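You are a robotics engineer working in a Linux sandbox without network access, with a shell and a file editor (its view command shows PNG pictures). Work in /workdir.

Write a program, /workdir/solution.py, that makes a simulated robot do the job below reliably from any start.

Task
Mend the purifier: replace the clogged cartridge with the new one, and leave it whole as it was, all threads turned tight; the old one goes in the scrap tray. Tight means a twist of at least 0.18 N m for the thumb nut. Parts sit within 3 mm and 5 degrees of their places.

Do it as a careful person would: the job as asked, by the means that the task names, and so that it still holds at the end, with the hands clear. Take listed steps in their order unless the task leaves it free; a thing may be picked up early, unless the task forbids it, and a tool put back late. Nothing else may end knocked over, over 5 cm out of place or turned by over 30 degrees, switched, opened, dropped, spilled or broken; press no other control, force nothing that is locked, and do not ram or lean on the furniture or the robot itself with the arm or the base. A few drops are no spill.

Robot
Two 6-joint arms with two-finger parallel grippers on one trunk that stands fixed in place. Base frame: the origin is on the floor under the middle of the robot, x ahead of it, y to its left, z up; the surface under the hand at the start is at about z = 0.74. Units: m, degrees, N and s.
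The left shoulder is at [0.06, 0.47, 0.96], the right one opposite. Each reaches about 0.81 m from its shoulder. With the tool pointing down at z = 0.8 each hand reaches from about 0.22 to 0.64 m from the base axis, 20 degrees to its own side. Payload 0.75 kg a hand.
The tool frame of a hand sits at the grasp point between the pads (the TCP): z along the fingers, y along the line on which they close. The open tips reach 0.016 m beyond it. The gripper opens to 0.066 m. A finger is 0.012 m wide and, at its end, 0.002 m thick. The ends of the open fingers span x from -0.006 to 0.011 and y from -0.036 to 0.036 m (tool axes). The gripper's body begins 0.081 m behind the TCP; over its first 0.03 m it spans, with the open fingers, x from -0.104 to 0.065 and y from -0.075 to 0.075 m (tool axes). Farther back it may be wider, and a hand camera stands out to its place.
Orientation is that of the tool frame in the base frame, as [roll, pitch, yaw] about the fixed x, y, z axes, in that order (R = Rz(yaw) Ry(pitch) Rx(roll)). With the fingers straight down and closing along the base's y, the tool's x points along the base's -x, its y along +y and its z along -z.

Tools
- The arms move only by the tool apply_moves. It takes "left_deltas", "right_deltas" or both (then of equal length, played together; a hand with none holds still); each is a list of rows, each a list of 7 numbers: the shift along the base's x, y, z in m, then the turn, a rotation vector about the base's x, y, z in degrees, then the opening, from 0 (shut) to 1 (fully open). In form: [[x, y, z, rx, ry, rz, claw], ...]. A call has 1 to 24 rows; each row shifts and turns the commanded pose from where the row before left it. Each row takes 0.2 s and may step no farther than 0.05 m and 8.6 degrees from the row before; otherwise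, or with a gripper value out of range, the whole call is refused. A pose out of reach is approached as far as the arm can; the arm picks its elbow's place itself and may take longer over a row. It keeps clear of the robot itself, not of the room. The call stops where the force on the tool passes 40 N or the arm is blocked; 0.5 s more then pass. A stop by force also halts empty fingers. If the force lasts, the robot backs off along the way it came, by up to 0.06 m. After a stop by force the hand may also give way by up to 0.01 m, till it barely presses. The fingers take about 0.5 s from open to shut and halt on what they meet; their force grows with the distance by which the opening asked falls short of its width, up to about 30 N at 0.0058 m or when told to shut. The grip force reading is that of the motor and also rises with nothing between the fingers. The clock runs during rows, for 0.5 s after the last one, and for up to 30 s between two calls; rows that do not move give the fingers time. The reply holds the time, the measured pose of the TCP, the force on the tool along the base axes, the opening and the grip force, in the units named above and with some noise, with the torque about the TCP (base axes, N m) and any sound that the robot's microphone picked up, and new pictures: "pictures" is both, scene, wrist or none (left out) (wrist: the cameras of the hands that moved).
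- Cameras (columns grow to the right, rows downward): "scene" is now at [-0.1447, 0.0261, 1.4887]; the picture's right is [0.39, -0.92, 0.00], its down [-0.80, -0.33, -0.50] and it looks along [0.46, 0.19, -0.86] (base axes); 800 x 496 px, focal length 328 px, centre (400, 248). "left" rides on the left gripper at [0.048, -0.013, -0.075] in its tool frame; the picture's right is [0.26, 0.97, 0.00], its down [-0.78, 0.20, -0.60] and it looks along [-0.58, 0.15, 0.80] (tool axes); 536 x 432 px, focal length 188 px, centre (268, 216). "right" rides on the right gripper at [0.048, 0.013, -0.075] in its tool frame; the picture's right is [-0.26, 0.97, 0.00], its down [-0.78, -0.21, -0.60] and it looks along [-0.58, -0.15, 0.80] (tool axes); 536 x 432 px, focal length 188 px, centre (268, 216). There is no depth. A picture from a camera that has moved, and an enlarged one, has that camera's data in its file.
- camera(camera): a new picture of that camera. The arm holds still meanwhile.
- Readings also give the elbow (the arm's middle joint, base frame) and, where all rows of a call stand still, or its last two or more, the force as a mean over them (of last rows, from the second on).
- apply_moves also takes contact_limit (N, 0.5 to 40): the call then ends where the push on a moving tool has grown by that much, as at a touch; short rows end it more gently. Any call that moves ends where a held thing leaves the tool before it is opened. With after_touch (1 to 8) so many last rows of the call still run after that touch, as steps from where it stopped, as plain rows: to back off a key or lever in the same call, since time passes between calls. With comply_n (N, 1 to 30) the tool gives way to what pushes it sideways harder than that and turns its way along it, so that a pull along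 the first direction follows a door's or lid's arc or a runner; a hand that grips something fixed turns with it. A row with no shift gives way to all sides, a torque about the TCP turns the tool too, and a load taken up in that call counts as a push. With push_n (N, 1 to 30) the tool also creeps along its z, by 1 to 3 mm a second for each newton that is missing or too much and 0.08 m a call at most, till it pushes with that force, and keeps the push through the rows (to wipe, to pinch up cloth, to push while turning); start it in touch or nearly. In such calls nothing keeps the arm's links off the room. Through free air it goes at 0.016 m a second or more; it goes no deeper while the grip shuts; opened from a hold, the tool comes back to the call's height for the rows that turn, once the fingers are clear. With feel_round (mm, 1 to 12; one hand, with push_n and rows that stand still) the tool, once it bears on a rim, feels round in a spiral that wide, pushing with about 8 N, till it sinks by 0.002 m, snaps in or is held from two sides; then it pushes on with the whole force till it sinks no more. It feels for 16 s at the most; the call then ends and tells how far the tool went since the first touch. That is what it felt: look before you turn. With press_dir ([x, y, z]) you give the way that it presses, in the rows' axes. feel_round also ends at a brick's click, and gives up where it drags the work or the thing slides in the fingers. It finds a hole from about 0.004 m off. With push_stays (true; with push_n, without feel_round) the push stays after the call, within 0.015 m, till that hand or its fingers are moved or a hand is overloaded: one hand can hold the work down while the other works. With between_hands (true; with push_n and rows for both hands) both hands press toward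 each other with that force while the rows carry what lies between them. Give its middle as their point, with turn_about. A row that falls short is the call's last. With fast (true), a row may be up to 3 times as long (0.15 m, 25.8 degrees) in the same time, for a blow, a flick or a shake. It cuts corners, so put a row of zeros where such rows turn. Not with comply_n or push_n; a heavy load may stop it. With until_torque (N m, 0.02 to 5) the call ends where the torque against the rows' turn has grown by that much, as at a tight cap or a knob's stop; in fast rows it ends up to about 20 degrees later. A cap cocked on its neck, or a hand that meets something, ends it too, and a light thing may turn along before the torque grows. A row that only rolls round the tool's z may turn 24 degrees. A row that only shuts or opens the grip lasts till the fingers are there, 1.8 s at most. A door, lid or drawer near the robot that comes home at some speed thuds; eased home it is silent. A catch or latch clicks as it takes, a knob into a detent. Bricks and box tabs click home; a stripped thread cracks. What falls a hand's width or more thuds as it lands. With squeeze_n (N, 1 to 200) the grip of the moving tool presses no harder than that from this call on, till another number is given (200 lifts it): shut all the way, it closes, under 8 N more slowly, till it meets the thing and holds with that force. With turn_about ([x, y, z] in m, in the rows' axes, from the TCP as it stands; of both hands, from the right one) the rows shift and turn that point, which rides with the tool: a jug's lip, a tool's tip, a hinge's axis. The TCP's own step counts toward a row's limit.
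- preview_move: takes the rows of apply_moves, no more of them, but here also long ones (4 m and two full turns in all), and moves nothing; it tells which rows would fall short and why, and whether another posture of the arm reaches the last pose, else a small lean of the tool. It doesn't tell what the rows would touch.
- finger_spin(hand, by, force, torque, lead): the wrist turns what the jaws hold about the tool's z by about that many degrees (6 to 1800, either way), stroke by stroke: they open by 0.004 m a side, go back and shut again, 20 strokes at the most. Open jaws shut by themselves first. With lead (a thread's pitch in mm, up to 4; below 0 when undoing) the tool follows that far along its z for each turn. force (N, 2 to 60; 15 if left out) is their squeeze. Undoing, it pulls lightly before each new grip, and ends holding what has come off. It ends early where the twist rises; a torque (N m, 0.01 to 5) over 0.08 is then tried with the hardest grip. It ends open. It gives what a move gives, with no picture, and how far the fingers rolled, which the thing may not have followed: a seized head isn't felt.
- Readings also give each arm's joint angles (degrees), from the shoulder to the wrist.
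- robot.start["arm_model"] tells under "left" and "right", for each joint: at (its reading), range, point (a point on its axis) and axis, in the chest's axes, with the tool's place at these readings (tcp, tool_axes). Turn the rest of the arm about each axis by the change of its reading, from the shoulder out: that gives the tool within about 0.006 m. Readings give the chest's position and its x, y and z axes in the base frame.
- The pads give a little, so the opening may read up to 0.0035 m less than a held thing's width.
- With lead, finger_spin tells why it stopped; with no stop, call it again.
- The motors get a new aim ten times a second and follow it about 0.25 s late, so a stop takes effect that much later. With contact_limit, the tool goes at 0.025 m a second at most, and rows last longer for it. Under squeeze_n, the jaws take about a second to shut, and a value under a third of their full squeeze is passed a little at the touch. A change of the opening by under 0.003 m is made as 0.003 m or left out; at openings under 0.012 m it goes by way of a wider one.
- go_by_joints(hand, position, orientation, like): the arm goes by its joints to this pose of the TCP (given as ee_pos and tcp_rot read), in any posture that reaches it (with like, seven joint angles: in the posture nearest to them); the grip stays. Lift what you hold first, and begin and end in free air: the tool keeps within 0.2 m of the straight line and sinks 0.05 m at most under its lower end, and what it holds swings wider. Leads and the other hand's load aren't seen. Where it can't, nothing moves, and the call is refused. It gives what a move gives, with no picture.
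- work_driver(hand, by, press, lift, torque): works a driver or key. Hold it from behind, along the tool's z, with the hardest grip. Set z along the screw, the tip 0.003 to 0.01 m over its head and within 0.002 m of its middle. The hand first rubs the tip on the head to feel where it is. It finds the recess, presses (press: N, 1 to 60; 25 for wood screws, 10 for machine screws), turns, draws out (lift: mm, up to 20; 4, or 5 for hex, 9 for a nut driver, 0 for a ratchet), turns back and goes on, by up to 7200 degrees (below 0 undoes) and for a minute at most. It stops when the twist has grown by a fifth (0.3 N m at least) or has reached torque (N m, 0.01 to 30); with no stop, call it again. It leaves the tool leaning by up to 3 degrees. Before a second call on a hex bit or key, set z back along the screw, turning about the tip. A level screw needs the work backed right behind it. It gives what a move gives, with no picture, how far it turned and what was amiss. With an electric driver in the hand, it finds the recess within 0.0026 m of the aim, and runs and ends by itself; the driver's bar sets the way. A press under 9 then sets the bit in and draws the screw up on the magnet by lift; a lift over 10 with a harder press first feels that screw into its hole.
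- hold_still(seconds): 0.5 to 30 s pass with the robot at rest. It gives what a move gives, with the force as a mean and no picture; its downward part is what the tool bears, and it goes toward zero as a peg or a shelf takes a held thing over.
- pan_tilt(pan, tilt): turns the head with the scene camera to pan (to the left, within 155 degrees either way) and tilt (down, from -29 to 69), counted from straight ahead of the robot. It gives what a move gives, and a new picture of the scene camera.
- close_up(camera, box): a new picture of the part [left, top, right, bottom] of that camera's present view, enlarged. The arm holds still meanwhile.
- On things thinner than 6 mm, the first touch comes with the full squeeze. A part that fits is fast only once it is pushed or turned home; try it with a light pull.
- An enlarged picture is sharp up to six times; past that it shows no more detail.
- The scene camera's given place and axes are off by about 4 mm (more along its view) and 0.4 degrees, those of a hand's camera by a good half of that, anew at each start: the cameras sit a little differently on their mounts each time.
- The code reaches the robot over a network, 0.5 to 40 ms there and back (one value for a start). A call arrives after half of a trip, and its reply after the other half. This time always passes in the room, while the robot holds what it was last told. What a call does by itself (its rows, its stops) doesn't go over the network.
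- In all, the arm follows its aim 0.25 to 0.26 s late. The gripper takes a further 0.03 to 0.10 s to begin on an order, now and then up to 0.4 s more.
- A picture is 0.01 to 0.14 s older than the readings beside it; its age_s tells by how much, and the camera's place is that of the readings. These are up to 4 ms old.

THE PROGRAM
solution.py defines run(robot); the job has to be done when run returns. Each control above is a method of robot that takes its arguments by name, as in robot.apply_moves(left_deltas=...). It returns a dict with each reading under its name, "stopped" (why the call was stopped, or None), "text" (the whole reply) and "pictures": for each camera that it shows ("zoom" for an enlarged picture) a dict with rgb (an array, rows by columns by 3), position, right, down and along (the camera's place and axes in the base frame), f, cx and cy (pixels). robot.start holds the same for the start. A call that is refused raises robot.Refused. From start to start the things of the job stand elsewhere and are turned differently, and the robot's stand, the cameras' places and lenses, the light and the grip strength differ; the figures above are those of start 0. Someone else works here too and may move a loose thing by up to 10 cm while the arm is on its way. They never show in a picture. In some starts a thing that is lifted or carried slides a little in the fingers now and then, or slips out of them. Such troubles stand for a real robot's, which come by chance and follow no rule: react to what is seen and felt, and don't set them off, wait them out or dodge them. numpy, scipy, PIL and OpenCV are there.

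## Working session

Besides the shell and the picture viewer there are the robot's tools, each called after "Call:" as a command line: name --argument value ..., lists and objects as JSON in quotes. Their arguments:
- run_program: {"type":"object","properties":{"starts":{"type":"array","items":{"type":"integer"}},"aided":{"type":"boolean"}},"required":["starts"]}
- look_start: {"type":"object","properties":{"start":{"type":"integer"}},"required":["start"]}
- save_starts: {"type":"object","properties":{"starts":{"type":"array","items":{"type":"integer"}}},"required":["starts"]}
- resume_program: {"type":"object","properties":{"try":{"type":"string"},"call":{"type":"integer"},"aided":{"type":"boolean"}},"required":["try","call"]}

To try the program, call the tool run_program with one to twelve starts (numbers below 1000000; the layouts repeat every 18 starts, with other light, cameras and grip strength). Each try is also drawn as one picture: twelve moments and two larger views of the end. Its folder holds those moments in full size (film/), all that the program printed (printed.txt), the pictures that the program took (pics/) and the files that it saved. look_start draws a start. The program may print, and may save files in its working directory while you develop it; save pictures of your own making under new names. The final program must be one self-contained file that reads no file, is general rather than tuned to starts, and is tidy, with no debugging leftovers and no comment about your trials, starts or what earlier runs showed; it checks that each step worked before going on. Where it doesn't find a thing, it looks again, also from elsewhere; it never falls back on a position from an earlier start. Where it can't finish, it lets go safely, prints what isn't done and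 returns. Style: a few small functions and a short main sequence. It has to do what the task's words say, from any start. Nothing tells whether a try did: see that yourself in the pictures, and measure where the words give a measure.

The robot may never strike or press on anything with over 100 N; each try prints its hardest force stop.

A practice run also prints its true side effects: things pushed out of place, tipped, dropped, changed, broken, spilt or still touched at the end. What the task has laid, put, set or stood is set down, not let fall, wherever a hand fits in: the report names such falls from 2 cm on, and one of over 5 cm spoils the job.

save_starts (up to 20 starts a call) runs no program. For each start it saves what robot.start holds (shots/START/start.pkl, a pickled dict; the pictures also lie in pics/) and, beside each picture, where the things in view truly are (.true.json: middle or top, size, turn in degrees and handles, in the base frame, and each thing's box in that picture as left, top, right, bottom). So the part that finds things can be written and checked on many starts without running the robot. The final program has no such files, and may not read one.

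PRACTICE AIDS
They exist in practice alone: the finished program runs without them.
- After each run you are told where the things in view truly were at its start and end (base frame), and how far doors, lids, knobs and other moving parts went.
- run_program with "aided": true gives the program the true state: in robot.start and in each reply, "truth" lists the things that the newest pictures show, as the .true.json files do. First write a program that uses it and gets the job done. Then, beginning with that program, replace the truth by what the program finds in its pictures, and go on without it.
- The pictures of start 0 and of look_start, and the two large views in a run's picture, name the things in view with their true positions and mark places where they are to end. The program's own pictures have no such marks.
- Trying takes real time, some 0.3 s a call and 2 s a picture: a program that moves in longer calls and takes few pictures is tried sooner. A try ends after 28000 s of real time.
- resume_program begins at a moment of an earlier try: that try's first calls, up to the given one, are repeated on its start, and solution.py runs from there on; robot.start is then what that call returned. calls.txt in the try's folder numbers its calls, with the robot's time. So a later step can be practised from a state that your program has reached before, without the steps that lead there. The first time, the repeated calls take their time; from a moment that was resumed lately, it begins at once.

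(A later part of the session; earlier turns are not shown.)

```bash
cd /workdir && cat part2.py
```

```text
class View:
    """A hand camera's picture, with the camera's calibrated place."""

    def __init__(self, arm, picture):
        self.arm, self.rgb, self.width = arm, picture["rgb"], arm.width
        self.f, self.centre = picture["f"], np.array([picture["cx"], picture["cy"]]) - 0.5
        R = camera_axes(picture) @ arm.eye_axes.T
        self.read = arm.read = arm.ik(picture["position"] - R @ arm.given_eye, R, arm.read)
        self.place()
        self.find_edges()

    def find_edges(self):
        self.log = np.log(cv2.GaussianBlur(self.rgb.astype(np.float32), (0, 0), 1.0) + 15)
        self.slopes = [cv2.Sobel(self.log, -1, *order) / 8 for order in ((1, 0), (0, 1))]

    def coarse(self, X, size):
        """This view, shrunk so that a pixel spans at least this size at X."""
        shrink, view = min((X - self.eye) @ self.axes[:, 2] / self.f / size, 1.0), copy.copy(self)
        view.rgb = cv2.resize(self.rgb, None, fx=max(shrink, 0.05), fy=max(shrink, 0.05), interpolation=cv2.INTER_AREA)
        view.f, view.centre = self.f * shrink, (self.centre + 0.5) * shrink - 0.5
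        view.find_edges()
        return view

    def place(self):
        self.tcp, self.tool = self.arm.fk(self.read + self.arm.offsets)[:2]
        self.eye, self.axes = self.tcp + self.tool @ self.arm.eye, self.tool @ self.arm.eye_axes

    def pixel(self, X):
        seen = (X - self.eye) @ self.axes
        return seen[..., :2] / np.maximum(seen[..., 2:], 1e-3) * self.f + self.centre

    def sample(self, image, uv):
        uv = uv.astype(np.float32)
        return cv2.remap(image, uv[..., 0], uv[..., 1], cv2.INTER_LINEAR)

    def edge(self, uv, normal):
        """Colour change across an edge, for rows of pixels with one normal to a row."""
        gx, gy = (self.sample(slope, uv) for slope in self.slopes)
        return np.linalg.norm(gx * normal[:, None, :1] + gy * normal[:, None, 1:], axis=-1)

    def shows(self, X):
        """Which points lie in the picture and not behind a finger."""
        uv = self.pixel(X)
        shown = np.all((uv > 3) & (uv < np.array(self.rgb.shape[1::-1]) - 4), axis=-1)
        for side in (1, -1):
            start, end = (((P - self.tcp) @ self.tool) * [1, side, 1] - [0, self.width / 2, 0] for P in (X, self.eye))
            a, b = (P @ FINGER_PLANES[:, :3].T + FINGER_PLANES[:, 3] - 0.0008 for P in (start, end))
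            share = a / (a - b + 1e-12)
            enter = np.where(a > b, share, 0).max(-1).clip(0)
            leave = np.where(a < b, share, 1).min(-1)
            shown &= enter >= leave
        return shown


FINGER = np.array([(8.7, 0, 16), (-1, 0, 16), (8.7, 2.6, 16), (-1, 2.6, 16), (-26, 6, -50), (-26, 30, -50),
                   (22, 6, -45), (22, 29, -45), (33, 6, -55), (33, 30, -55), (-26, 6, -74), (22, 6, -72),
                   (-26, 34, -74), (22, 34, -72)]) / 1000
FINGER_PLANES = ConvexHull(FINGER).equations


class Shape:
    """A round thing: solid cylinders (radius, foot, top) and the rims (radius, height) that show as edges."""

    def __init__(self, solids, rims, sides=()):
        self.solids, self.rims, self.sides = (
            np.reshape(rows, (-1, size)) / 1000 for rows, size in ((solids, 3), (rims, 2), (sides, 3)))

    def under(self, other, height):
        """This shape with another one set on it at that height."""
        return Shape(*(1000 * np.r_[mine, its + height * (np.arange(its.shape[1]) > 0)] for mine, its in
                       ((self.solids, other.solids), (self.rims, other.rims), (self.sides, other.sides))))

    def hides(self, P, eye):
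        d = eye - P
        hidden = np.zeros(len(P), bool)
        for radius, foot, top in self.solids:
            t0, t1 = np.sort([(foot + 2e-4 - P[:, 2]) / d[:, 2], (top - 2e-4 - P[:, 2]) / d[:, 2]], 0).clip(0, 1)
            t = np.clip(-(P * d)[:, :2].sum(1) / (d * d)[:, :2].sum(1), t0, t1)
            hidden |= (t1 > t0) & (np.linalg.norm((P + t[:, None] * d)[:, :2], axis=1) < radius - 2e-4)
        return hidden

    def outline(self, eye):
        """Points and directions of the edges that show from this eye, in the thing's own axes."""
        P, T = [], []
        for radius, height in self.rims:
            a = np.linspace(0, 2 * np.pi, int(24 + radius * 2500), endpoint=False)
            P.append(np.c_[radius * np.cos(a), radius * np.sin(a), 0 * a + height])
            T.append(np.c_[-np.sin(a), np.cos(a), 0 * a])
        for radius, foot, top in self.sides:
            z = np.arange(foot + 0.001, top, 0.003)
            for a in np.arctan2(eye[1], eye[0]) + np.array([1, -1]) * np.arccos(min(1, radius / np.hypot(*eye[:2]))):
                P.append(np.c_[0 * z + radius * np.cos(a), 0 * z + radius * np.sin(a), z])
                T.append(np.tile(UP, (len(z), 1)))
        P, T = np.concatenate(P), np.concatenate(T)
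        keep = ~self.hides(P, eye)
        return P[keep], T[keep]


def trace(view, shape, p, R, cover=None):
    """The shape's visible edge points at this pose, their pixels and their normals in the picture."""
    P, T = shape.outline((view.eye - p) @ R)
    X, T = P @ R.T + p, T @ R.T
    keep = view.shows(X)
    if cover:
        keep &= ~cover[0].hides((X - cover[1]) @ cover[2], (view.eye - cover[1]) @ cover[2])
    return with_normals(view, X[keep], T[keep])


def with_normals(view, X, T):
    uv = view.pixel(X)
    along = unit(view.pixel(X + 1e-4 * T) - uv + 1e-12)
    return X, uv, np.c_[-along[:, 1], along[:, 0]]


def best_shifts(view, X, normal, plane, reach):
    """Scores and shifts along the two axes of this plane that lay these edge points best on real edges."""
    pixels = reach * view.f / ((X.mean(0) - view.eye) @ view.axes[:, 2])
    steps = np.linspace(-reach, reach, 2 * int(min(abs(pixels), 20)) + 3)
    shifts = np.stack(np.meshgrid(steps, steps), -1).reshape(-1, 2) @ plane.T
    strength = view.edge(view.pixel(X[::2, None] + shifts), normal[::2])
    score = (strength / (strength + 0.04)).mean(0).reshape(len(steps), -1)
    score = (score * (score == ndimage.maximum_filter(score, 5))).ravel()
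    return [(score[peak], shifts[peak]) for peak in np.argsort(-score)[:3]]


def edge_offsets(view, uv, normal, spread):
    """How far the nearest real edge lies from each point, and how much to trust it."""
    steps = np.arange(-2.5 * spread - 1, 2.5 * spread + 1.1, 0.5)
    strength = view.edge(uv[:, None] + steps[:, None] * normal[:, None], normal)
    a, b, c = strength[:, :-2], strength[:, 1:-1], strength[:, 2:]
    peak = (b > a) & (b >= c)
    offset = np.where(peak, steps[1:-1] + 0.25 * (a - c) / np.minimum(a - 2 * b + c, -1e-9), 0)
    weight = peak * b ** 2 / (b ** 2 + 0.03 ** 2) * np.exp(-0.5 * (offset / spread) ** 2)
    weight /= np.maximum(weight.sum(1, keepdims=True), 1)
    return (weight * offset).sum(1) / (weight.sum(1) + 1e-9), weight.sum(1)


def refine(view, shape, pose, guess, slack, spreads, cover=None):
    """Pull a pose onto the picture's edges; slack is how far its place and tilt may be from the guess."""
    p, R = pose
    for spread in spreads:
        X, uv, normal = trace(view, shape, p, R, cover)
        if len(X) < 20:
            return 0.0, *guess
        offset, weight = edge_offsets(view, uv, normal, spread)
        moves = list(np.eye(3)) + [np.cross(axis, X - p) for axis in R.T[:2]]
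        J = np.stack([((view.pixel(X + 1e-5 * move) - uv) * normal).sum(1) / 1e-5 for move in moves], 1)
        gone = np.r_[p - guess[0], (rotvec(R @ guess[1].T) @ R)[:2]]
        A = J.T * weight / spread ** 2 * min(1, 60 / len(X))
        step = np.linalg.solve(A @ J + np.diag(slack ** -2.0), A @ offset - gone / slack ** 2)
        p, R = p + step[:3], turn(R[:, :2] @ step[3:]) @ R
    return weight.mean(), p, R


def spaced(extent, gap):
    """Evenly spaced values from minus to plus this extent, or just zero if it is small against the gap."""
    count = round(extent / gap)
    return np.arange(-count, count + 1) * extent / max(count, 1)


def fit(view, shape, p, R=np.eye(3), reach=0.01, depth=0.003, tilt=0.001, cover=None):
    """Quality, foot point and axes of a shape that stands within reach of this pose and about at its level."""
    frame = np.eye(3) if view.tool[2, 2] < -0.7 else view.tool
    radius, height = shape.rims.mean(0)
    middle, level = p + R[:, 2] * height, frame[:, 2]
    coarse, fine = view.coarse(middle, max(0.001, reach / 30)), view.coarse(middle, 0.00025)
    slack, drop = np.r_[0.03 + (depth - 0.03) * np.abs(level), tilt * np.ones(2)], (middle - view.eye) @ level
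    starts, fits = [(1.0, p, R)], []
    for zoom, *leans in itertools.product(1 + spaced(depth / abs(drop), 0.0018 / radius),
                                          *(spaced(extent, 0.002 / height) for extent in slack[3:])):
        axes = turn(R[:, :2] @ leans) @ R
        foot = view.eye + (middle - view.eye) * zoom - axes[:, 2] * height
        X, _, normal = trace(coarse, shape, foot, axes, cover)
        if len(X) >= 20:
            starts += [(score, foot + way, axes) for score, way in best_shifts(coarse, X, normal, frame[:, :2], reach)]
    for _, *start in sorted(starts, key=lambda start: -start[0])[:5 + len(starts) // 8]:
        start = refine(coarse, shape, start, (p, R), slack, (2, 2, 1.5, 1, 1, 0.7), cover)[1:]
        fits.append(refine(fine, shape, start, (p, R), slack, (3, 2, 1.5, 1, 1), cover))
    return best([(0.0, p, R)] + fits)


def fit_fingers(view, eye):
    """Quality and place of the camera on the hand that lays the open fingertips' outlines on the picture."""
    lines = [((8.7, 0, 16), (-9.6, 0, 0)), ((-0.9, 0, 16), (-7.8, 2.1, -22)), ((8.7, 2.6, 16), (4.5, 9.3, -22))]
    share = np.linspace(0.08, 0.92, 14)[:, None]
    P = np.concatenate([((a + share * d) / 1000 + [0, view.width / 2, 0]) * [1, s, 1] for s in (1, -1) for a, d in lines])
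    T = np.repeat([unit(np.multiply(d, [1, s, 1])) for s in (1, -1) for _, d in lines], len(share), 0)
    for spread in (0, 8, 6, 4, 3, 2, 1.5, 1):
        X, uv, normal = with_normals(view, (P - eye) @ view.tool.T + view.eye, T @ view.tool.T)
        if spread:
            offset, weight = edge_offsets(view, uv, normal, spread)
            weight = weight * view.edge((uv + offset[:, None] * normal)[:, None], normal)[:, 0].clip(0, 0.1) * 10
        else:
            way = best_shifts(view, X, normal, view.axes[:, :2], 0.009)[0][1]
            offset, weight = ((view.pixel(X + way) - uv) * normal).sum(1), np.ones(len(X))
        J = np.stack([((view.pixel(X - 1e-5 * axis) - uv) * normal).sum(1) / 1e-5 for axis in view.tool.T], 1)
        eye = eye + np.linalg.solve(J.T * weight @ J + np.eye(3) * 1e5, J.T * weight @ offset)
    return weight.mean(), eye


def calibrate_camera(arm):
    """Find where the camera sits on the hand, with another ground behind the fingers if need be."""
    for p in (arm.pose[0], np.array([0.3, 0.2 * arm.sign, 1.06])):
        arm.travel(p, tool_axes(0))
        view = arm.look(p - 0.008 * UP, 0.033)
        quality, arm.eye = best(fit_fingers(view, arm.given_eye + arm.eye_axes[:, 2] * depth)
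                                for depth in np.linspace(-0.009, 0.009, 7))
        if quality > 0.65:
            return
    raise Trouble(f"the {arm.side} camera does not show the fingertips clearly")


def calibrate_joints(arm, sights):
    """Find the joint offsets under which all these sights show one upright purifier on the table."""
    seen = [(view.read, (p + 0.13 * R[:, 2] - view.tcp) @ view.tool, R[:, 2] @ view.tool) for view, p, R in sights]

    def misfit(x):
        errors = [x[:6] / np.radians([1.0, 1.0, 1.0, 3.0, 3.0, 2.0]), [(x[8] - TABLE) / 0.003]]
        for read, top, axis in seen:
            p, R = arm.fk(read + x[:6])[:2]
            errors += [(p + R @ top - x[6:] - 0.13 * UP) / 0.0004, (R @ axis)[:2] / 0.002]
        return np.concatenate(errors)

    x = least_squares(misfit, np.r_[arm.offsets, sights[0][1]], loss="soft_l1", x_scale=0.01).x
    arm.offsets = x[:6]
    for view, _, _ in sights:
        view.place()
    return x[6:]


CLOSED = [(62, 0, 18.3), (58.3, 0, 22), (29, 22, 130.5), (27.5, 130, 132), (14, 137, 147)]
FOOT = Shape(CLOSED, [(62, 18.3), (58.3, 22)])
HEAD = Shape(CLOSED, [(29, 122), (29, 130.5), (4.1, 147)], [(29, 122, 130.5)])
WHOLE = FOOT.under(HEAD, 0)
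ARC = np.linspace(0, np.pi, 17)
SPOUT = np.r_[[(14.5, 46, z) for z in range(30, 105, 10)],
              np.c_[43.5 - 29 * np.cos(ARC), 46 + 0 * ARC, 111 + 26.5 * np.sin(ARC)]] / 1000


def fit_whole(view, near):
    """The closed purifier as seen through a camera whose tilt is not known yet."""
    foot, axes = fit(view, FOOT, near, reach=0.06, depth=0.02, tilt=0.05)[1:]
    head = fit(view, HEAD, foot, axes, reach=0.015, depth=0.01)[1] + 0.13 * axes[:, 2]
    pose = foot, align(UP, head - foot)
    return refine(view, WHOLE, pose, pose, np.array([0.02, 0.02, 0.02, 0.1, 0.1]), (5, 4, 3, 3, 2, 2, 1.5, 1, 1, 1))


def find_spout(views, foot):
    """The spout's path from the purifier's foot: the turn at which edges run along it rather than across."""
    def score(path):
        X, T, total = path + foot, unit(np.gradient(path, axis=0)), 0.0
        for view in views:
            keep = view.shows(X) & ~WHOLE.hides(path, view.eye - foot)
            if keep.any():
                _, uv, normal = with_normals(view, X[keep], T[keep])
                half = 0.004 * view.f / ((X[keep] - view.eye) @ view.axes[:, 2:])
                band = uv[:, None] + normal[:, None] * (half * np.linspace(-1, 1, 13))[..., None]
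                along = (view.edge(band, normal) - view.edge(band, normal[:, ::-1] * [1, -1])).mean(1)
                total += (along / (np.abs(along) + 0.05)).sum()
        return total

    return max((SPOUT @ turn(UP * yaw).T for yaw in np.radians(np.arange(0, 360, 3))), key=score)


CELL = 0.005
GRID = np.stack(np.meshgrid(np.arange(0.15, 0.7, CELL), np.arange(-0.6, 0.6, CELL), [TABLE], indexing="ij"), -1)[:, :, 0]


def from_above(view, height=0.0):
    """Which cells show at this height, and how much redder, bluer and lighter than the table they are."""
    X = GRID + UP * height
    shown = view.shows(X)
    red, green, blue = np.moveaxis(view.sample(view.log, view.pixel(X)), -1, 0)
    tint = np.stack([red - green, blue - green, green])
    if not shown.any():
        return shown, *tint
    wood = shown & (tint[1] <= np.percentile(tint[1][shown], 45))
    return shown, *(tint - np.median(tint[:, wood], axis=1)[:, None, None])


def blur(values, shown, size):
    return ndimage.gaussian_filter(1.0 * values * shown, size / CELL) / (ndimage.gaussian_filter(1.0 * shown, size / CELL) + 1e-3)


def patches(view, radius, height):
    """Points of the table over which something of about this size stands out, the clearest first."""
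    shown, red, blue, light = from_above(view, height)
    odd = ((np.abs(blue) > 0.14) | (light < -0.7)) & (red < 0.25)
    score = (blur(odd, shown, 0.5 * radius) - blur(odd, shown, 1.5 * radius)) * shown
    peaks = (score == ndimage.maximum_filter(score, 7)) & (score > 0.2)
    return GRID[peaks][np.argsort(-score[peaks])]


def room_on_table(views):
    """For each cell, how far the bare table reaches around it."""
    bare = np.zeros(GRID.shape[:2], bool)
    for view in views:
        shown, red, blue, light = from_above(view)
        bare |= shown & (blur(red, shown, 0.005) < 0.05) & (np.abs(blur(blue, shown, 0.004)) < 0.12) & (light > -0.6)
    return ndimage.distance_transform_edt(np.pad(ndimage.binary_opening(bare), 1))[1:-1, 1:-1] * CELL


def tray_middle(view):
    """The middle of the red tray's floor, and how much of the tray shows around it."""
    shown, red, _, _ = from_above(view, 0.02)
    inside = ndimage.distance_transform_edt(ndimage.binary_closing(shown & (red > 0.25))) * CELL
    cell = np.unravel_index(ndimage.gaussian_filter(inside, 2).argmax(), inside.shape)
    return GRID[cell] + UP * 0.004, inside[cell]
```

```bash
cd /workdir && sed -n 1,420p part3.py
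```

```text
BASE = Shape(CLOSED[:2] + [(35, 22, 30), (4, 30, 142)], 1000 * FOOT.rims)
NUT = Shape([(8.5, 0, 5), (13.5, 5, 15)], [(13.7, 14), (12.9, 15), (4.25, 15), (13.7, 4.5)], [(13.9, 5, 14)])
HOUSING = Shape([(29, 0, 108.5), (27.5, 108, 110)], [(29, 100), (29, 108.5), (27.5, 110), (4.75, 110), (29, 0)],
                [(29, 0, 108.5)])
BLOCK = Shape([(20, 0, 22)], [(20, 22), (20, 0), (4.75, 20.5), (6.4, 22)], [(20, 0, 22)])
RING = Shape([(17, 0, 8)], [(17, 8), (17, 0), (5.8, 8)])
CARTRIDGE = Shape([(20, 0, 6), (19, 6, 54), (20, 54, 60)],
                  [(20, 60), (20, 54), (20, 6), (20, 0), (6.4, 60), (6.4, 0)], [(19.5, 6, 54)])
LOOKOUTS = [(0.31, 0.10, 0.0), (0.36, 0.22, 0.2), (0.33, 0.34, 0.0), (0.40, 0.40, 0.1), (0.28, 0.22, -0.1)]
TRUNK = (0.0, 0.0, 0.185, 0.87)
MEETING = np.array([0.31, 0.0, 1.03])
NUDGES = [0.0007 * np.sqrt(k) * np.array([np.cos(2.4 * k), np.sin(2.4 * k), 0]) for k in range(16)]
SEEN = 0.42
FOUND = 0.6
STROKE = 158
TIGHT = 0.3
LEAD = 0.00125 * 2 * STROKE / 360


class Part:
    """A part: its height on the purifier, the height at which the pads take it, and where it is now."""

    def __init__(self, name, shape, seat, hold, pad_x=0.003):
        self.name, self.shape, self.seat, self.hold = name, shape, seat, hold
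        self.radius, _, self.height = shape.solids.max(0)
        self.width, self.opening = 2 * self.radius, min(2 * self.radius + 0.016, OPEN)
        self.pad = np.array([pad_x, 0.0, 0.010])
        self.foot, self.axes, self.spot = None, np.eye(3), None
        self.in_hand, self.lean, self.lift = None, 0.0, 0.0

    @property
    def middle(self):
        return self.foot + self.axes[:, 2] * self.height / 2

    @property
    def lying(self):
        return abs(self.axes[2, 2]) < 0.5

    def tcp(self, R):
        return self.foot + self.axes[:, 2] * self.hold - R @ self.pad

    def flip(self):
        self.foot, self.axes = self.foot + self.axes[:, 2] * self.height, self.axes * [1, -1, -1]

    def ride(self, arm):
        """Take the pose that the hand gives it."""
        p, R = arm.pose
        self.foot, self.axes = p + R @ self.in_hand[0], R @ self.in_hand[1]

    @property
    def across(self):
        return abs(self.in_hand[1][2, 2]) < 0.5

    def sit_in(self, arm):
        p, R = arm.pose
        self.in_hand = (self.foot - p) @ R, R.T @ self.axes


class Bench:
    """What is known of the table and the things on it."""

    def __init__(self, robot):
        self.robot, self.arms = robot, [Arm(robot, "left"), Arm(robot, "right")]
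        self.body = Part("purifier", FOOT, 0.0, 0.0)
        self.nut = Part("thumb nut", NUT, 0.132, 0.0125, pad_x=0.0015)
        self.housing = Part("housing with its lid", HOUSING, 0.022, 0.094)
        self.block = Part("carbon block", BLOCK, 0.098, 0.0115)
        self.ring = Part("centring ring", RING, 0.090, 0.009)
        self.old = Part("clogged cartridge", CARTRIDGE, 0.030, 0.045)
        self.new = Part("new cartridge", CARTRIDGE, 0.030, 0.045)
        self.stack = [self.old, self.ring, self.block, self.housing, self.nut]
        self.loose = []
        self.worker = self.spout = self.room = self.tray = None
        self.lean = 0.0

    def nearest_arm(self, p):
        return min(self.arms, key=lambda arm: np.linalg.norm(p - arm.points[1]))

    def other(self, arm):
        return self.arms[arm is self.arms[0]]

    def holder(self, part):
        return next((arm for arm in self.arms if arm.load is part), None)

    def place_stack(self):
        for part in self.stack:
            part.foot, part.axes = self.body.foot + UP * (part.seat + part.lift), np.eye(3)

    def shape(self):
        """The purifier with the parts that are on it now; those that have play on the rod only hide its edges."""
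        shape = BASE
        for part in self.stack:
            solid = Shape([1000 * np.array([part.radius, 0, part.height + 0.01 * (part is self.nut)])], [])
            shape = shape.under(HOUSING if part is self.housing else solid, part.seat)
        return shape

    def obstacles(self):
        """Upright cylinders as x, y, radius and top."""
        rows = [TRUNK] + [(*self.body.foot[:2], radius, TABLE + top) for radius, _, top in self.shape().solids]
        rows += [(x, y, 0.008, z + 0.005) for x, y, z in self.spout[8::2] + self.body.foot]
        rows += [(*part.middle[:2], part.radius + 0.015 * part.lying, part.foot[2] + part.height) for part in self.loose]
        return np.array(rows)


def hand_points(opening):
    """Points on the fingers and on the underside of the gripper's body, in tool axes."""
    finger = np.concatenate([np.linspace(FINGER[a], FINGER[b], 7) for a, b in ((2, 9), (3, 5), (0, 8), (1, 4), (5, 9))])
    finger = finger + [0, opening / 2, 0]
    x, y = np.meshgrid(np.linspace(-0.104, 0.065, 11), np.linspace(-0.075, 0.075, 10))
    return np.r_[finger, finger * [1, -1, 1], np.c_[x.ravel(), y.ravel(), np.full(x.size, -0.078)]]


def posture(bench, arm, part, point, lean, rise=0.06, headings=None):
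    """The margin and the tool axes of the best way to bring the pads to this point and lift them from it."""
    if headings is None:
        headings = arm.bearing(point) + np.radians(np.arange(-135, 136, 15))
    R = np.array([tool_axes(heading, lean) for heading in headings])
    p = point - R @ part.pad
    things = bench.obstacles()
    things = things[np.linalg.norm(things[:, :2] - point[:2], axis=1) > 0.02]
    X = (hand_points(part.opening) @ R.transpose(0, 2, 1) + p[:, None])[:, :, None]
    clear = np.maximum(np.linalg.norm(X[..., :2] - things[:, :2], axis=-1) - things[:, 2], X[..., 2] - things[:, 3])
    spare = np.minimum(arm.spare_reach(p, R), arm.spare_reach(p + UP * rise, R))
    awkward = np.abs((headings - arm.bearing(point) + np.pi) % (2 * np.pi) - np.pi)
    margin = np.minimum(clear.min((1, 2)), spare + 0.01).clip(max=0.025) - 0.003 * awkward - (awkward > 2.6)
    return margin.max(), R[margin.argmax()]


def rod_posture(bench, part, lean):
    point = bench.body.foot + UP * (part.seat + part.hold)
    return posture(bench, bench.worker, part, point, lean, ROD + 0.01 - part.seat)


def free_spot(bench, arm, part, lean, booked=()):
    """The place on the bare table where this hand has the most room for this part."""
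    choice = (-1.0, None)
    others = [(other, other.middle) for other in bench.loose] + [(other, other.spot) for other in booked]
    for spot, room in zip(GRID[::2, ::2].reshape(-1, 3), bench.room[::2, ::2].ravel()):
        margins = [0.025, room - part.radius - 0.015, spot[0] - 0.225, 0.25 * (0.60 - spot[0]),
                   np.linalg.norm(spot - arm.points[1]) - 0.31]
        for other, place in others:
            gap = 0.055 if {part, other} == {bench.housing, bench.block} else 0.02
            margins.append(np.linalg.norm((spot - place)[:2]) - part.radius - other.radius - gap)
        penalty = 0.02 * np.linalg.norm(spot - arm.points[1])
        if min(margins) - penalty > max(choice[0], -0.03):
            margin = min(*margins, posture(bench, arm, part, spot + UP * part.hold, lean, 0.165)[0])
            choice = best([choice, (margin - penalty, spot)])
    if choice[0] < -0.025:
        raise Trouble(f"there is no room for the {part.name}")
    return choice[1]


def wide_views(bench, arm, near=None, count=len(LOOKOUTS)):
    """Pictures of the table from one place after another, the first from over this point."""
    poses = [(np.array([x, y * arm.sign, 1.06]), tool_axes(0, lean)) for x, y, lean in LOOKOUTS[:count]]
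    if near is not None:
        R = tool_axes(arm.bearing(near))
        poses.insert(0, (arm.within_reach(np.r_[near[:2], 1.05] + 0.02 * R[:, 0], R), R))
    for p, R in poses:
        arm.travel(p, R)
        yield arm.look()


def lies(bench, part, point):
    """The poses in which a part may rest over this point of the table, each with the slack of its level and tilt."""
    yield point + UP * 0.006, np.eye(3), *((0.02, 0.05) if part is bench.body else (0.008, 0.003))
    if part is bench.ring:
        yield point + UP * bench.block.height, np.eye(3), 0.005, 0.003
    if part.shape is CARTRIDGE:
        for heading in np.radians(np.arange(0, 180, 30)):
            axis = np.array([np.cos(heading), np.sin(heading), 0])
            foot = point + UP * part.radius - axis * part.height / 2
            yield foot, np.c_[UP, np.cross(axis, UP), axis], 0.005, (0.2, 0.003)


def examine(bench, view, part, point):
    """Quality, foot and axes of each way that the part may rest there; a fit that is much hidden counts less."""
    cover = None if part is bench.body else (bench.shape(), bench.body.foot, np.eye(3))
    for p, R, depth, tilt in lies(bench, part, point):
        quality, p, R = fit(view, part.shape, p, R, 0.025, depth, tilt, cover)
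        shown = len(trace(view, part.shape, p, R, cover)[0]) / len(part.shape.outline((view.eye - p) @ R)[0])
        yield quality * min(1.0, shown / 0.7), p, R


def find(bench, part):
    """Search the table for a part, with one hand's camera and then the other's."""
    first = bench.arms[0] if part.foot is None else bench.nearest_arm(part.foot)
    known = [other for other in [bench.body] + bench.loose if other is not part and other.foot is not None
             and {part, other} != {bench.ring, bench.block}]
    for arm in (first, bench.other(first)):
        bench.other(arm).withdraw()
        for view in wide_views(bench, arm, part.foot):
            points = [point for point in patches(view, part.radius, min(part.height / 2, 0.03))
                      if all(np.linalg.norm((point - other.middle)[:2]) > other.radius + 0.01 for other in known)]
            for point in points[:4]:
                quality, foot, axes = best(examine(bench, arm.look(point + UP * 0.03, part.radius + 0.04), part, point))
                if quality > FOUND:
                    part.foot, part.axes = foot, axes
                    return
    raise Trouble(f"the {part.name} is nowhere to be seen")


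def find_tray(bench):
    for arm in bench.arms[::-1]:
        for view in wide_views(bench, arm, bench.tray):
            middle, inside = tray_middle(view)
            if inside > 0.045:
                bench.tray = middle
                return arm.withdraw()
        arm.withdraw()
    raise Trouble("the scrap tray is nowhere to be seen")


def calibrate(bench, arm):
    """Look at the closed purifier from four sides and fit the arm's joint offsets to what shows."""
    foot, views = bench.body.foot, []
    bench.other(arm).withdraw()
    for back, side, height in ((0.07, 0.0, 0.27), (0.04, 0.6, 0.22), (0.04, -0.6, 0.22), (0.03, 0.0, 0.2)):
        R = tool_axes(arm.bearing(foot) + side)
        p = arm.within_reach(foot + UP * height + (back + 0.02) * R[:, 0], R)
        arm.travel(p, R)
        arm.play([[0, 0, 0, 0, 0, 0, arm.claw]])
        views.append(arm.look([foot + UP * 0.02, foot + UP * 0.13], 0.07))
        sights = [(view, *fit_whole(view, foot)) for view in views]
        sights = [(view, p, R) for view, quality, p, R in sights if quality > FOUND]
        if sights:
            foot = calibrate_joints(arm, sights)
        for view in views:
            view.place()
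    if len(sights) < 2:
        raise Trouble("the purifier does not show clearly")
    return foot, views


def reconcile(arms, feet):
    """Turn each arm's reckoning about its first joint till both put the purifier at the same place."""
    levers = np.array([np.cross(arm.axes[0], foot - arm.points[0]) for arm, foot in zip(arms, feet)])
    turns = np.linalg.solve(levers[:, :2].T * [1, -1], (feet[1] - feet[0])[:2])
    for arm, angle in zip(arms, turns):
        arm.offsets[0] += angle
    return feet[1] + levers[1] * turns[1]


def survey(bench):
    """Calibrate both arms on the purifier, then find the free table, the tray and the new cartridge."""
    for arm in sorted(bench.arms, key=lambda arm: -arm.sign * arm.pose[0][1]):
        arm.withdraw()
    for arm in bench.arms:
        calibrate_camera(arm)
    find(bench, bench.body)
    bench.worker = bench.nearest_arm(bench.body.foot)
    arms = bench.other(bench.worker), bench.worker
    feet, views = zip(*(calibrate(bench, arm) for arm in arms))
    bench.spout = find_spout(views[1], feet[1])
    bench.body.foot = reconcile(arms, feet)
    leans = np.radians([0, 6, 12, 18, 24])
    bench.lean = max(leans, key=lambda lean: min(rod_posture(bench, bench.housing, lean)[0], 0.012) - 0.001 * lean)
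    bench.room = room_on_table(list(wide_views(bench, bench.worker, count=3)))
    bench.worker.withdraw()
    find_tray(bench)
    find(bench, bench.new)
    bench.loose = [bench.new]


def see_purifier(bench, reach=0.008):
    """Correct the purifier's place at the height of the rod's tip; it slides easily."""
    arm, body, cover = bench.worker, bench.body, None
    if arm.load:
        arm.load.ride(arm)
        cover = arm.load.shape, arm.load.foot, arm.load.axes
    view = arm.look([body.foot + UP * 0.02, body.foot + UP * 0.08], 0.06)
    quality, foot, axes = fit(view, bench.shape(), body.foot, reach=reach, depth=0.002, tilt=0.004, cover=cover)
    if quality < SEEN:
        raise Trouble("the purifier is not where it was")
    body.foot = foot + (axes[:, 2] - UP) * 0.13
    bench.place_stack()


def see(arm, part, reach, depth=0.003, tilt=0.003):
    """Correct a part's pose from a new picture; false if it is not there."""
    view = arm.look([part.foot, part.foot + part.axes[:, 2] * part.height], part.radius + reach)
    quality, foot, axes = fit(view, part.shape, part.foot, part.axes, reach, depth, tilt)
    if quality > SEEN:
        part.foot, part.axes = foot, axes
    return quality > SEEN


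def see_held(arm):
    """Measure how the load sits between the fingers; it may have slid."""
    part = arm.load
    part.ride(arm)
    if see(arm, part, 0.006, 0.004, 0.03 if part.height > 0.04 else 0.005):
        part.sit_in(arm)


def shut_on(arm, part):
    """Shut the fingers and make sure by their gap that they hold this part."""
    if arm.support > TOUCH:
        raise Trouble(f"the fingers bear on something before they have the {part.name}")
    arm.grip(0)
    if not -0.0045 < arm.width - part.width < 0.002:
        raise Trouble(f"the fingers missed the {part.name}")


def take(bench, arm, part):
    shut_on(arm, part)
    part.sit_in(arm)
    part.in_hand[0][1] = -part.in_hand[1][1, 2] * part.hold
    arm.load = part
    for group in (bench.stack, bench.loose):
        if part in group:
            group.remove(part)


def let_go(arm):
    part, arm.load = arm.load, None
    part.ride(arm)
    arm.release(part.opening)


def grasp_posture(bench, arm, part):
    if part in bench.stack:
        part.lean = bench.lean
        return rod_posture(bench, part, part.lean)[1]
    if not part.lying:
        part.lean = bench.lean * (arm is bench.worker and part is not bench.nut)
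        return posture(bench, arm, part, part.foot + UP * part.hold, part.lean)[1]
    part.lean, axis = 0.0, part.axes[:, 2]
    heading = np.arctan2(axis[1], axis[0])
    R = posture(bench, arm, part, part.middle, 0.0, headings=heading + np.array([0, np.pi]))[1]
    if R[:, 0] @ axis > 0:
        part.flip()
    return R


def pick(bench, arm, part):
    """Come down on a part, looking at it on the way, take it and lift it clear."""
    on_rod = part in bench.stack
    bench.place_stack()
    bench.other(arm).withdraw()
    arm.grip(part.opening)
    for back, reach in ((0.10, 0.025), (0.032, 0.006)):
        R = grasp_posture(bench, arm, part)
        arm.travel(arm.within_reach(part.tcp(R) - back * R[:, 2], R), R)
        if on_rod:
            see_purifier(bench, reach)
        elif not see(arm, part, reach, tilt=(0.1, 0.003) if part.lying else 0.003):
            raise Trouble(f"the {part.name} is not where it was")
    R = grasp_posture(bench, arm, part) if part.lying else R
    for back in (0.016, 0.004, 0.0):
        arm.go(part.tcp(R) - back * R[:, 2], R, step=0.006)
    arm.trim(part.tcp(R), np.zeros(3), level=True)
    take(bench, arm, part)
    rise = ROD + 0.01 - part.seat if on_rod else 0.03
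    arm.go(arm.pose[0] + UP * rise, R, step=0.008, touch=True)


def hand_over(bench, giver):
    """Pass a cartridge to the other hand, which takes it by the free end."""
    part, taker = giver.load, bench.other(giver)
    toward = np.array([0.0, giver.sign, 0.0])
    taker.withdraw()
    taker.grip(OPEN)
    sideways = [tool_axes(-arm.sign * np.pi / 2, np.pi / 2) @ turn(UP * arm.sign * roll)
                for arm, roll in ((giver, -np.pi / 2), (taker, np.pi))]
    R = tool_axes(giver.sign * np.pi / 2) if part.across else sideways[0]
    R = align(R @ part.in_hand[1][:, 2], toward) @ R
    giver.travel(MEETING - toward * part.height / 2 - R @ part.in_hand[0], R)
    part.ride(giver)
    part.flip()
    for back, reach, depth in ((0.11, 0.04, 0.03), (0.06, 0.008, 0.005), (0.032, 0.005, 0.003)):
        R = align(sideways[1][:, 2], -part.axes[:, 2]) @ sideways[1]
        taker.go(part.tcp(R) - back * R[:, 2], R)
        if not see(taker, part, reach, depth, 0.05):
            raise Trouble(f"the {taker.side} hand does not see the {part.name} that it is to take")
    for back in (0.016, 0.0):
        taker.go(part.tcp(R) - back * R[:, 2], R, step=0.006)
    take(bench, taker, part)
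    giver.load, part.lean = None, 0.0
    giver.grip(OPEN)
    p, R = giver.pose
    giver.go(p - 0.07 * R[:, 2], R, step=0.012)
    giver.withdraw()


def pass_to(bench, arm, part):
    """Hand a cartridge over till this hand has it by one end."""
    while bench.holder(part) is not arm or part.across:
        hand_over(bench, bench.holder(part))


def upright(part, R):
    """These tool axes, turned so that the held part stands straight."""
    return align(R @ part.in_hand[1][:, 2], UP) @ R


def lower(arm, foot, R, beyond):
    """Let the load down in short steps till something bears it; how far above this point its foot is then."""
    goal, z = foot - R @ arm.load.in_hand[0], arm.pose[0][2]
    while z > goal[2] - beyond and arm.support < TOUCH:
        z -= 0.0025 if arm.support < 0.6 * TOUCH else 0.001
        if not arm.move(np.r_[goal[:2], z], R, touch=True):
            break
    return arm.pose[0][2] - goal[2]


def set_down(bench, arm, spot):
    """Stand the load on this spot, let go, and look that it stands."""
    part = arm.load
    R = posture(bench, arm, part, spot + UP * part.hold, part.lean)[1]
    arm.travel(spot + UP * 0.04 - R @ part.in_hand[0], R)
    see_held(arm)
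    R = upright(part, R)
    arm.go(spot + UP * 0.011 - R @ part.in_hand[0], R, step=0.007)
    arm.trim(spot, part.in_hand[0])
    lower(arm, spot, R, 0.016)
    let_go(arm)
    part.axes = np.eye(3)
```

```bash
cd /workdir && sed -n 420,900p part3.py; cat harness.py
```

```text
    part.axes = np.eye(3)
    bench.loose.append(part)
    arm.go(arm.pose[0] - 0.045 * R[:, 2], R, step=0.01)
    if not see(arm, part, 0.008):
        raise Trouble(f"the {part.name} does not stand where it was put")


def park(bench, part):
    set_down(bench, bench.worker, bench.block.foot + UP * bench.block.height if part is bench.ring else part.spot)


def book_spots(bench):
    booked = []
    for part in (bench.block, bench.housing, bench.nut):
        part.spot = free_spot(bench, bench.worker, part, bench.lean * (part is not bench.nut), booked)
        booked.append(part)


def make_ready(bench, part):
    """Stand a cartridge that lies on its side, or that is out of reach, before the working hand."""
    if not bench.holder(part):
        reach = posture(bench, bench.worker, part, part.foot + UP * part.hold, bench.lean)[0]
        if part in bench.stack or reach > 0 and not part.lying:
            return
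        pick(bench, bench.nearest_arm(part.foot), part)
    pass_to(bench, bench.worker, part)
    set_down(bench, bench.worker, free_spot(bench, bench.worker, part, 0.0))


def scrap(bench, part):
    """Stand the old cartridge in the tray, with whichever hand reaches there."""
    arm = bench.nearest_arm(bench.tray)
    pass_to(bench, arm, part)
    for view in wide_views(bench, arm, bench.tray + 0.06 * unit((bench.tray - arm.points[1]) * [1, 1, 0])):
        middle, inside = tray_middle(view)
        if inside > 0.04:
            bench.tray = middle
            set_down(bench, arm, middle)
            return arm.withdraw()
    raise Trouble("the scrap tray is nowhere to be seen")


def over_rod(bench, R, stages):
    """Bring the load's hole over the rod, down through these heights of its foot; the tool axes for it."""
    arm, part = bench.worker, bench.worker.load
    arm.travel(arm.within_reach(bench.body.foot + UP * (ROD + 0.025) - R @ part.in_hand[0], R), R)
    see_held(arm)
    R = upright(part, R)
    for height, reach in zip(stages, (0.025, 0.004, 0.004)):
        see_purifier(bench, reach)
        arm.go(bench.body.foot + UP * height - R @ part.in_hand[0], R, step=0.006)
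    return R


def slide_on(bench, R, entry):
    """Lower the load to its seat; where it catches, lift it a little and try beside that place."""
    arm, part, gap = bench.worker, bench.worker.load, 1.0
    for nudge in NUDGES:
        seat = bench.body.foot + UP * part.seat + nudge
        if gap > entry - part.seat - 0.004:
            arm.trim(seat, part.in_hand[0] + part.in_hand[1][:, 2] * (ROD - entry))
        swing = align(UP, UP - nudge / part.height * (gap < 0.012))
        gap = lower(arm, seat, swing @ R, 0.012)
        if gap < (0.0055 if part is bench.housing else 0.015):
            return
        arm.move(arm.pose[0] + UP * 0.005, R, touch=True)
        see_held(arm)
        see_purifier(bench)
    raise Trouble(f"the {part.name} does not go down the rod")


def is_seated(bench, part):
    """Look from over the rod whether a part sits at its place."""
    arm = bench.worker
    R = rod_posture(bench, part, bench.lean)[1]
    arm.travel(arm.within_reach(bench.body.foot + UP * (ROD + 0.03) - R @ part.pad, R), R)
    see_purifier(bench, 0.025)
    seat = part.foot[2]
    return see(arm, part, 0.004) and part.foot[2] < seat + 0.004


def thread(bench, part):
    """Put the held part back on the rod, and look that it sits at its place."""
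    arm = bench.worker
    entry = ROD - 0.094 * (part is bench.housing)
    R = over_rod(bench, rod_posture(bench, part, part.lean)[1], (ROD + 0.014, entry + 0.012, entry + 0.006))
    slide_on(bench, R, entry)
    let_go(arm)
    bench.stack.append(part)
    arm.go(arm.pose[0] + UP * max(0.03, TABLE + ROD + 0.025 - arm.pose[0][2]), R, step=0.012)
    if not is_seated(bench, part):
        raise Trouble(f"the {part.name} does not sit at its place")


def hover_over_nut(bench):
    arm, nut = bench.worker, bench.nut
    R = tool_axes(arm.bearing(nut.foot))
    bench.other(arm).withdraw()
    arm.grip(nut.opening)
    arm.travel(arm.within_reach(nut.tcp(R) + UP * 0.05, R), R)
    see_purifier(bench, 0.025)
    arm.go(nut.tcp(R) + UP * 0.014, R, step=0.008)
    arm.go(nut.tcp(R), R, step=0.006)


def grip_nut(bench, twist):
    """Roll the open hand to this twist, close it on the nut and bear down, so that the purifier stays put."""
    arm, nut = bench.worker, bench.nut
    bench.place_stack()
    if arm.adrift or np.linalg.norm(nut.tcp(arm.pose[1]) - arm.pose[0]) > 0.01:
        hover_over_nut(bench)
    arm.roll(twist - arm.twist)
    see_purifier(bench)
    expected = nut.foot
    see(arm, nut, 0.004)
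    nut.foot, nut.axes = (nut.foot + expected) / 2, np.eye(3)
    nut.lift = nut.foot[2] - bench.body.foot[2] - nut.seat
    R = tool_axes(arm.bearing(nut.foot) + np.radians(twist))
    if np.linalg.norm(nut.tcp(R) - arm.pose[0]) + 0.15 * np.hypot(*arm.pose[1][:2, 2]) > 0.005:
        arm.move(nut.tcp(R), R)
    arm.trim(nut.tcp(R), np.zeros(3), level=True)
    shut_on(arm, nut)
    nut.sit_in(arm)
    arm.move(arm.pose[0] - UP * 0.006, arm.pose[1], touch=True)


def comes_away(arm):
    """Pull lightly on what the fingers hold: true if it follows, else the hand eases back."""
    p, R = arm.pose
    for rise in np.arange(0.001, 0.013, 0.0015):
        arm.move(p + UP * rise, R, touch=True)
        if arm.support < -7.0:
            break
        if arm.pose[0][2] > p[2] + 0.0055:
            return True
    arm.move(p, R, touch=True)
    return False


def unscrew(bench):
    """Turn the nut off, stroke by stroke, till it follows a light pull."""
    arm, nut = bench.worker, bench.nut
    for _ in range(16):
        grip_nut(bench, -STROKE)
        arm.roll(2 * STROKE)
        nut.lift += LEAD
        if nut.lift > 0.0055 and comes_away(arm) and arm.width > nut.width - 0.006:
            arm.load = nut
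            return bench.stack.remove(nut)
        arm.release(nut.opening)
    raise Trouble("the thumb nut does not come off")


def start_nut(bench, nut):
    """Set the held nut on the rod's tip and turn it till its thread holds against a light pull."""
    arm = bench.worker
    for nudge in NUDGES[:10:2]:
        R = over_rod(bench, tool_axes(arm.bearing(bench.body.foot) + np.radians(STROKE)), (ROD + 0.012, ROD + 0.005))
        if abs(nut.in_hand[0][0]) > 0.0045:
            break
        arm.trim(bench.body.foot + nudge, nut.in_hand[0])
        lower(arm, bench.body.foot + UP * ROD + nudge, R, 0.012)
        arm.roll(-STROKE - arm.twist, step=12)
        if not comes_away(arm):
            let_go(arm)
            nut.lift = 0.007
            return bench.stack.append(nut)
    park(bench, nut)
    raise Trouble("the thumb nut does not take the thread as it is held")


def tighten(bench):
    """Run the nut down, slowly near its seat, and turn on till the wrist reads well over the twist asked."""
    arm, nut = bench.worker, bench.nut
    for _ in range(16):
        grip_nut(bench, STROKE)
        stopped = not arm.roll(-STROKE - arm.twist, step=3 if nut.lift < 0.0035 else 15, until_torque=0.2)
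        for _ in range(10):
            if arm.torque > TIGHT or not stopped and arm.torque < 0.12:
                break
            arm.roll(-1.5)
        tight = arm.torque > TIGHT
        nut.lift -= LEAD * (not stopped)
        arm.release(nut.opening)
        if tight and nut.lift > 0.005:
            raise Trouble("the thumb nut jams above its seat")
        if tight:
            return
    raise Trouble("the thumb nut does not get tight")


def carry(bench, part, deliver):
    """Take a part from wherever it is now, unless a hand has it already, and deliver it."""
    if deliver is thread and part in bench.stack and is_seated(bench, part):
        return
    if part is bench.nut and part in bench.stack:
        unscrew(bench)
    if part is bench.new:
        make_ready(bench, part)
    if not bench.holder(part):
        pick(bench, bench.nearest_arm(part.foot) if part is bench.old and part in bench.loose else bench.worker, part)
    deliver(bench, part)


def back_off(bench, arm):
    """After a mishap: note where a lost load must have gone, and get the hand clear."""
    if arm.lost_load:
        part = arm.load
        let_go(arm)
        on_rod = np.linalg.norm((part.foot - bench.body.foot)[:2]) < 0.008 and part.foot[2] < TABLE + ROD + 0.012
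        (bench.stack if on_rod else bench.loose).append(part)
        part.foot, part.axes = np.r_[part.foot[:2], TABLE], np.eye(3)
    if not arm.load and arm.claw < 0.5:
        arm.grip(max(0.045, arm.width + 0.012))
    p, R = arm.pose
    if p[2] < 1.0 and R[2, 2] < -0.7:
        arm.move(p + UP * 0.05, R, step=0.012, touch=True)
    elif R[2, 2] > -0.7 and not arm.load:
        arm.move(p - 0.05 * R[:, 2], R, step=0.012, touch=True)


def persist(bench, part, step):
    """Run a step; after a mishap, look for its part again and start the step anew."""
    for attempt in range(5):
        try:
            if attempt:
                for arm in bench.arms:
                    back_off(bench, arm)
                if part in bench.loose:
                    find(bench, part)
                elif attempt > 1 and bench.worker:
                    find(bench, bench.body)
                if attempt > 2 and part in bench.stack and not is_seated(bench, part):
                    bench.stack.remove(part)
                    bench.loose.append(part)
                    find(bench, part)
            return step()
        except (Trouble, bench.robot.Refused) as trouble:
            print("Mishap:", trouble)
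    raise Trouble("the mishaps go on")


def clear_hands(bench):
    """Stand whatever a hand still holds on the table, and take both hands away."""
    for arm in bench.arms:
        try:
            if arm.load:
                back_off(bench, arm)
            if arm.load:
                set_down(bench, arm, free_spot(bench, arm, arm.load, arm.load.lean))
        except (Trouble, bench.robot.Refused) as trouble:
            print("Mishap:", trouble)
        try:
            back_off(bench, arm)
            arm.withdraw()
        except (Trouble, bench.robot.Refused) as trouble:
            print("Mishap:", trouble)


def steps(bench):
    """The job as a list of steps: what each is, the part that it concerns, and how it is done."""
    def moving(words, parts, deliver):
        return [(words.format(part.name), part, partial(carry, bench, part, deliver)) for part in parts]

    return [("look the table over", None, partial(survey, bench)),
            ("stand the new cartridge ready", bench.new, partial(make_ready, bench, bench.new)),
            ("find room for the parts", None, partial(book_spots, bench)),
            *moving("take the {} off", (bench.nut, bench.housing, bench.block, bench.ring), park),
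            *moving("put the {} in the scrap tray", (bench.old,), scrap),
            *moving("put the {} on", (bench.new, bench.ring, bench.block, bench.housing), thread),
            *moving("start the {} on its thread", (bench.nut,), start_nut),
            ("turn the thumb nut tight", bench.nut, partial(tighten, bench))]


def run(robot):
    bench = Bench(robot)
    todo = steps(bench)
    try:
        while todo:
            persist(bench, *todo[0][1:])
            todo.pop(0)
    except Trouble:
        print("Not done:", "; ".join(step[0] for step in todo))
    clear_hands(bench)


import pickle, json, time, os, traceback, builtins
np.set_printoptions(precision=4,suppress=True,linewidth=190)
OUT=open('out.txt','w')
def say(*a):
    builtins.print(*a,file=OUT); OUT.flush()
def print(*a):
    builtins.print(*[str(x)[:110] for x in a]); say('!!',*a)
class Spy:
    def __init__(s,robot,tape=None):
        s.r=robot; s.Refused=robot.Refused; s.n=0; s.old=tape or []; s.start=s.old[0][2] if tape else robot.start
        s.truth=s.start.get('truth'); s.tape=[('start',{},s.start)]; s.cpu=time.process_time()
    def __getattr__(s,name):
        def f(**kw):
            cpu=time.process_time()-s.cpu; s.n+=1
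            if s.n<len(s.old):
                assert s.old[s.n][0]==name,(s.n,name,s.old[s.n][0]); r=s.old[s.n][2]
            else: r=getattr(s.r,name)(**kw)
            s.tape.append((name,kw,r)); s.cpu=time.process_time()
            if r.get('truth'): s.truth=r['truth']
            side=kw.get('hand') or ('left' if 'left_deltas' in kw else 'right' if 'right_deltas' in kw else None)
            slow=f'cpu={cpu:.1f}' if cpu>1.5 else ''
            if side:
                extra=r['text'].split('clock:')[0].strip(); arm=ARMS[side]
                opts={k:v for k,v in kw.items() if 'deltas' not in k and k!='hand'}
                q=np.radians(r[side+'_joint angles'])[JOINTS]; p=np.array(r[side+'_ee_pos']); p=(p+arm.fk(q+arm.offsets)[0]-arm.fk(q)[0]-[0,0,TABLE])*1000
                say(f"   #{s.n} t={r['clock']} {side[0]} p={p.round(1).tolist()} F={r[side+'_wrist_force']} Mz={r[side+'_moment'][2]} j4={r[side+'_joint angles'][3]} j7={r[side+'_joint angles'][6]} w={r[side+'_width']}",opts or '',(r['stopped'] or '').split(' (the readings')[0],extra if extra not in('done','') else '',[(k,v) for k,v in r.items() if k!='text' and isinstance(v,(str,list)) and not k.startswith(('left','right','chest','stopped','truth','head'))] or '',slow)
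            else: say(f"   #{s.n} {name}",slow)
            return r
        return f
VIEWS=[]; ARMS={}; FITS=[]
_init=View.__init__
def _view(s,arm,pic):
    _init(s,arm,pic); s.n=arm.robot.n
    VIEWS.append(dict(n=s.n,side=arm.side,pic=pic,width=arm.width,offsets=arm.offsets.copy(),eye=arm.eye.copy(),read=s.read,truth=arm.robot.truth))
View.__init__=_view
_ainit=Arm.__init__
def _arm(s,robot,side): ARMS[side]=s; _ainit(s,robot,side)
Arm.__init__=_arm
mm=lambda v:(np.asarray(v)*1000).round(1).tolist()
_fit=fit; QUIET=[0]
def fit(view,shape,p,R=np.eye(3),reach=0.01,depth=0.003,tilt=0.001,cover=None):
    out=_fit(view,shape,p,R,reach,depth,tilt,cover)
    FITS.append(dict(n=view.n,shape=(shape.solids,shape.rims,shape.sides),p=p,R=R,args=(reach,depth,tilt),cover=cover and ((cover[0].solids,cover[0].rims,cover[0].sides),cover[1],cover[2]),out=out))
    if not QUIET[0]: say(f'      fit@{view.n} q={out[0]:.2f} moved={mm(out[1]-p)} at={mm(out[1]-[0,0,TABLE])} axis={mm(out[2][:,2])}')
    return out
def _wrap(name,show=False,quiet=False):
    f=globals()[name]
    def g(*a,**k):
        if not quiet: say(f'> {name}',*[getattr(x,'name',None) or getattr(x,'side','') if isinstance(x,(Part,Arm)) else '' for x in a])
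        QUIET[0]+=quiet
        try: r=f(*a,**k)
        finally: QUIET[0]-=quiet
        if show: say(f'< {name}',show(r,*a))
        return r
    globals()[name]=g
def tru(name):
    return [(t['name'],t.get('centre'),t.get('yaw'),t.get('tilt')) for t in ARMS['left'].robot.truth or [] if t['name'] in name]
for _n in 'find_tray survey pick hand_over set_down scrap thread unscrew start_nut tighten back_off hover_over_nut'.split(): _wrap(_n)
_wrap('comes_away',lambda r,a:r)
_wrap('see_held',lambda r,a:(mm(a.load.in_hand[0]),mm(a.load.in_hand[1][:,2])))
_wrap('find',lambda r,b,p:(p.foot,p.axes[:,2]))
_wrap('fit_whole',lambda r,v,n:(v.n,round(r[0],2),r[1],r[2][:,2]),True)
_wrap('calibrate',lambda r,b,a:(r[0],np.degrees(a.offsets)))
_wrap('calibrate_camera',lambda r,a:(mm(a.eye-a.given_eye)))
_wrap('free_spot',lambda r,b,*_:(r,np.degrees(b.lean)))
_wrap('tray_middle',lambda r,v:r)
_wrap('lower',lambda r,a,foot,*_:(mm(r),mm(foot-[0,0,TABLE]),mm(a.load.in_hand[0])))
_wrap('over_rod',lambda r,b,*_:(mm(b.worker.pose[0]+b.worker.pose[1]@b.worker.load.in_hand[0]-b.body.foot),tru(('thumb nut','new cartridge','purifier base'))))
_wrap('take',lambda r,b,a,p:(mm(p.in_hand[0]),mm(p.in_hand[1][:,2])))
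_wrap('grip_nut',lambda r,b,t:(mm(b.worker.pose[0]-b.nut.tcp(b.worker.pose[1])),mm(b.nut.lift),tru(('thumb nut','purifier base'))))
_run=run
def run(robot):
    tape=None
    if os.path.exists('/workdir/resume.txt'):
        name,n=open('/workdir/resume.txt').read().split(); tape=pickle.load(open(f'/workdir/runs/{name}/views.pkl','rb'))[2][:int(n)+1]
    robot=Spy(robot,tape)
    try: _run(robot)
    except Exception: say(traceback.format_exc()); print('ERR',traceback.format_exc()[-100:])
    finally: pickle.dump((VIEWS,robot.start,robot.tape,FITS),open('views.pkl','wb'))
```

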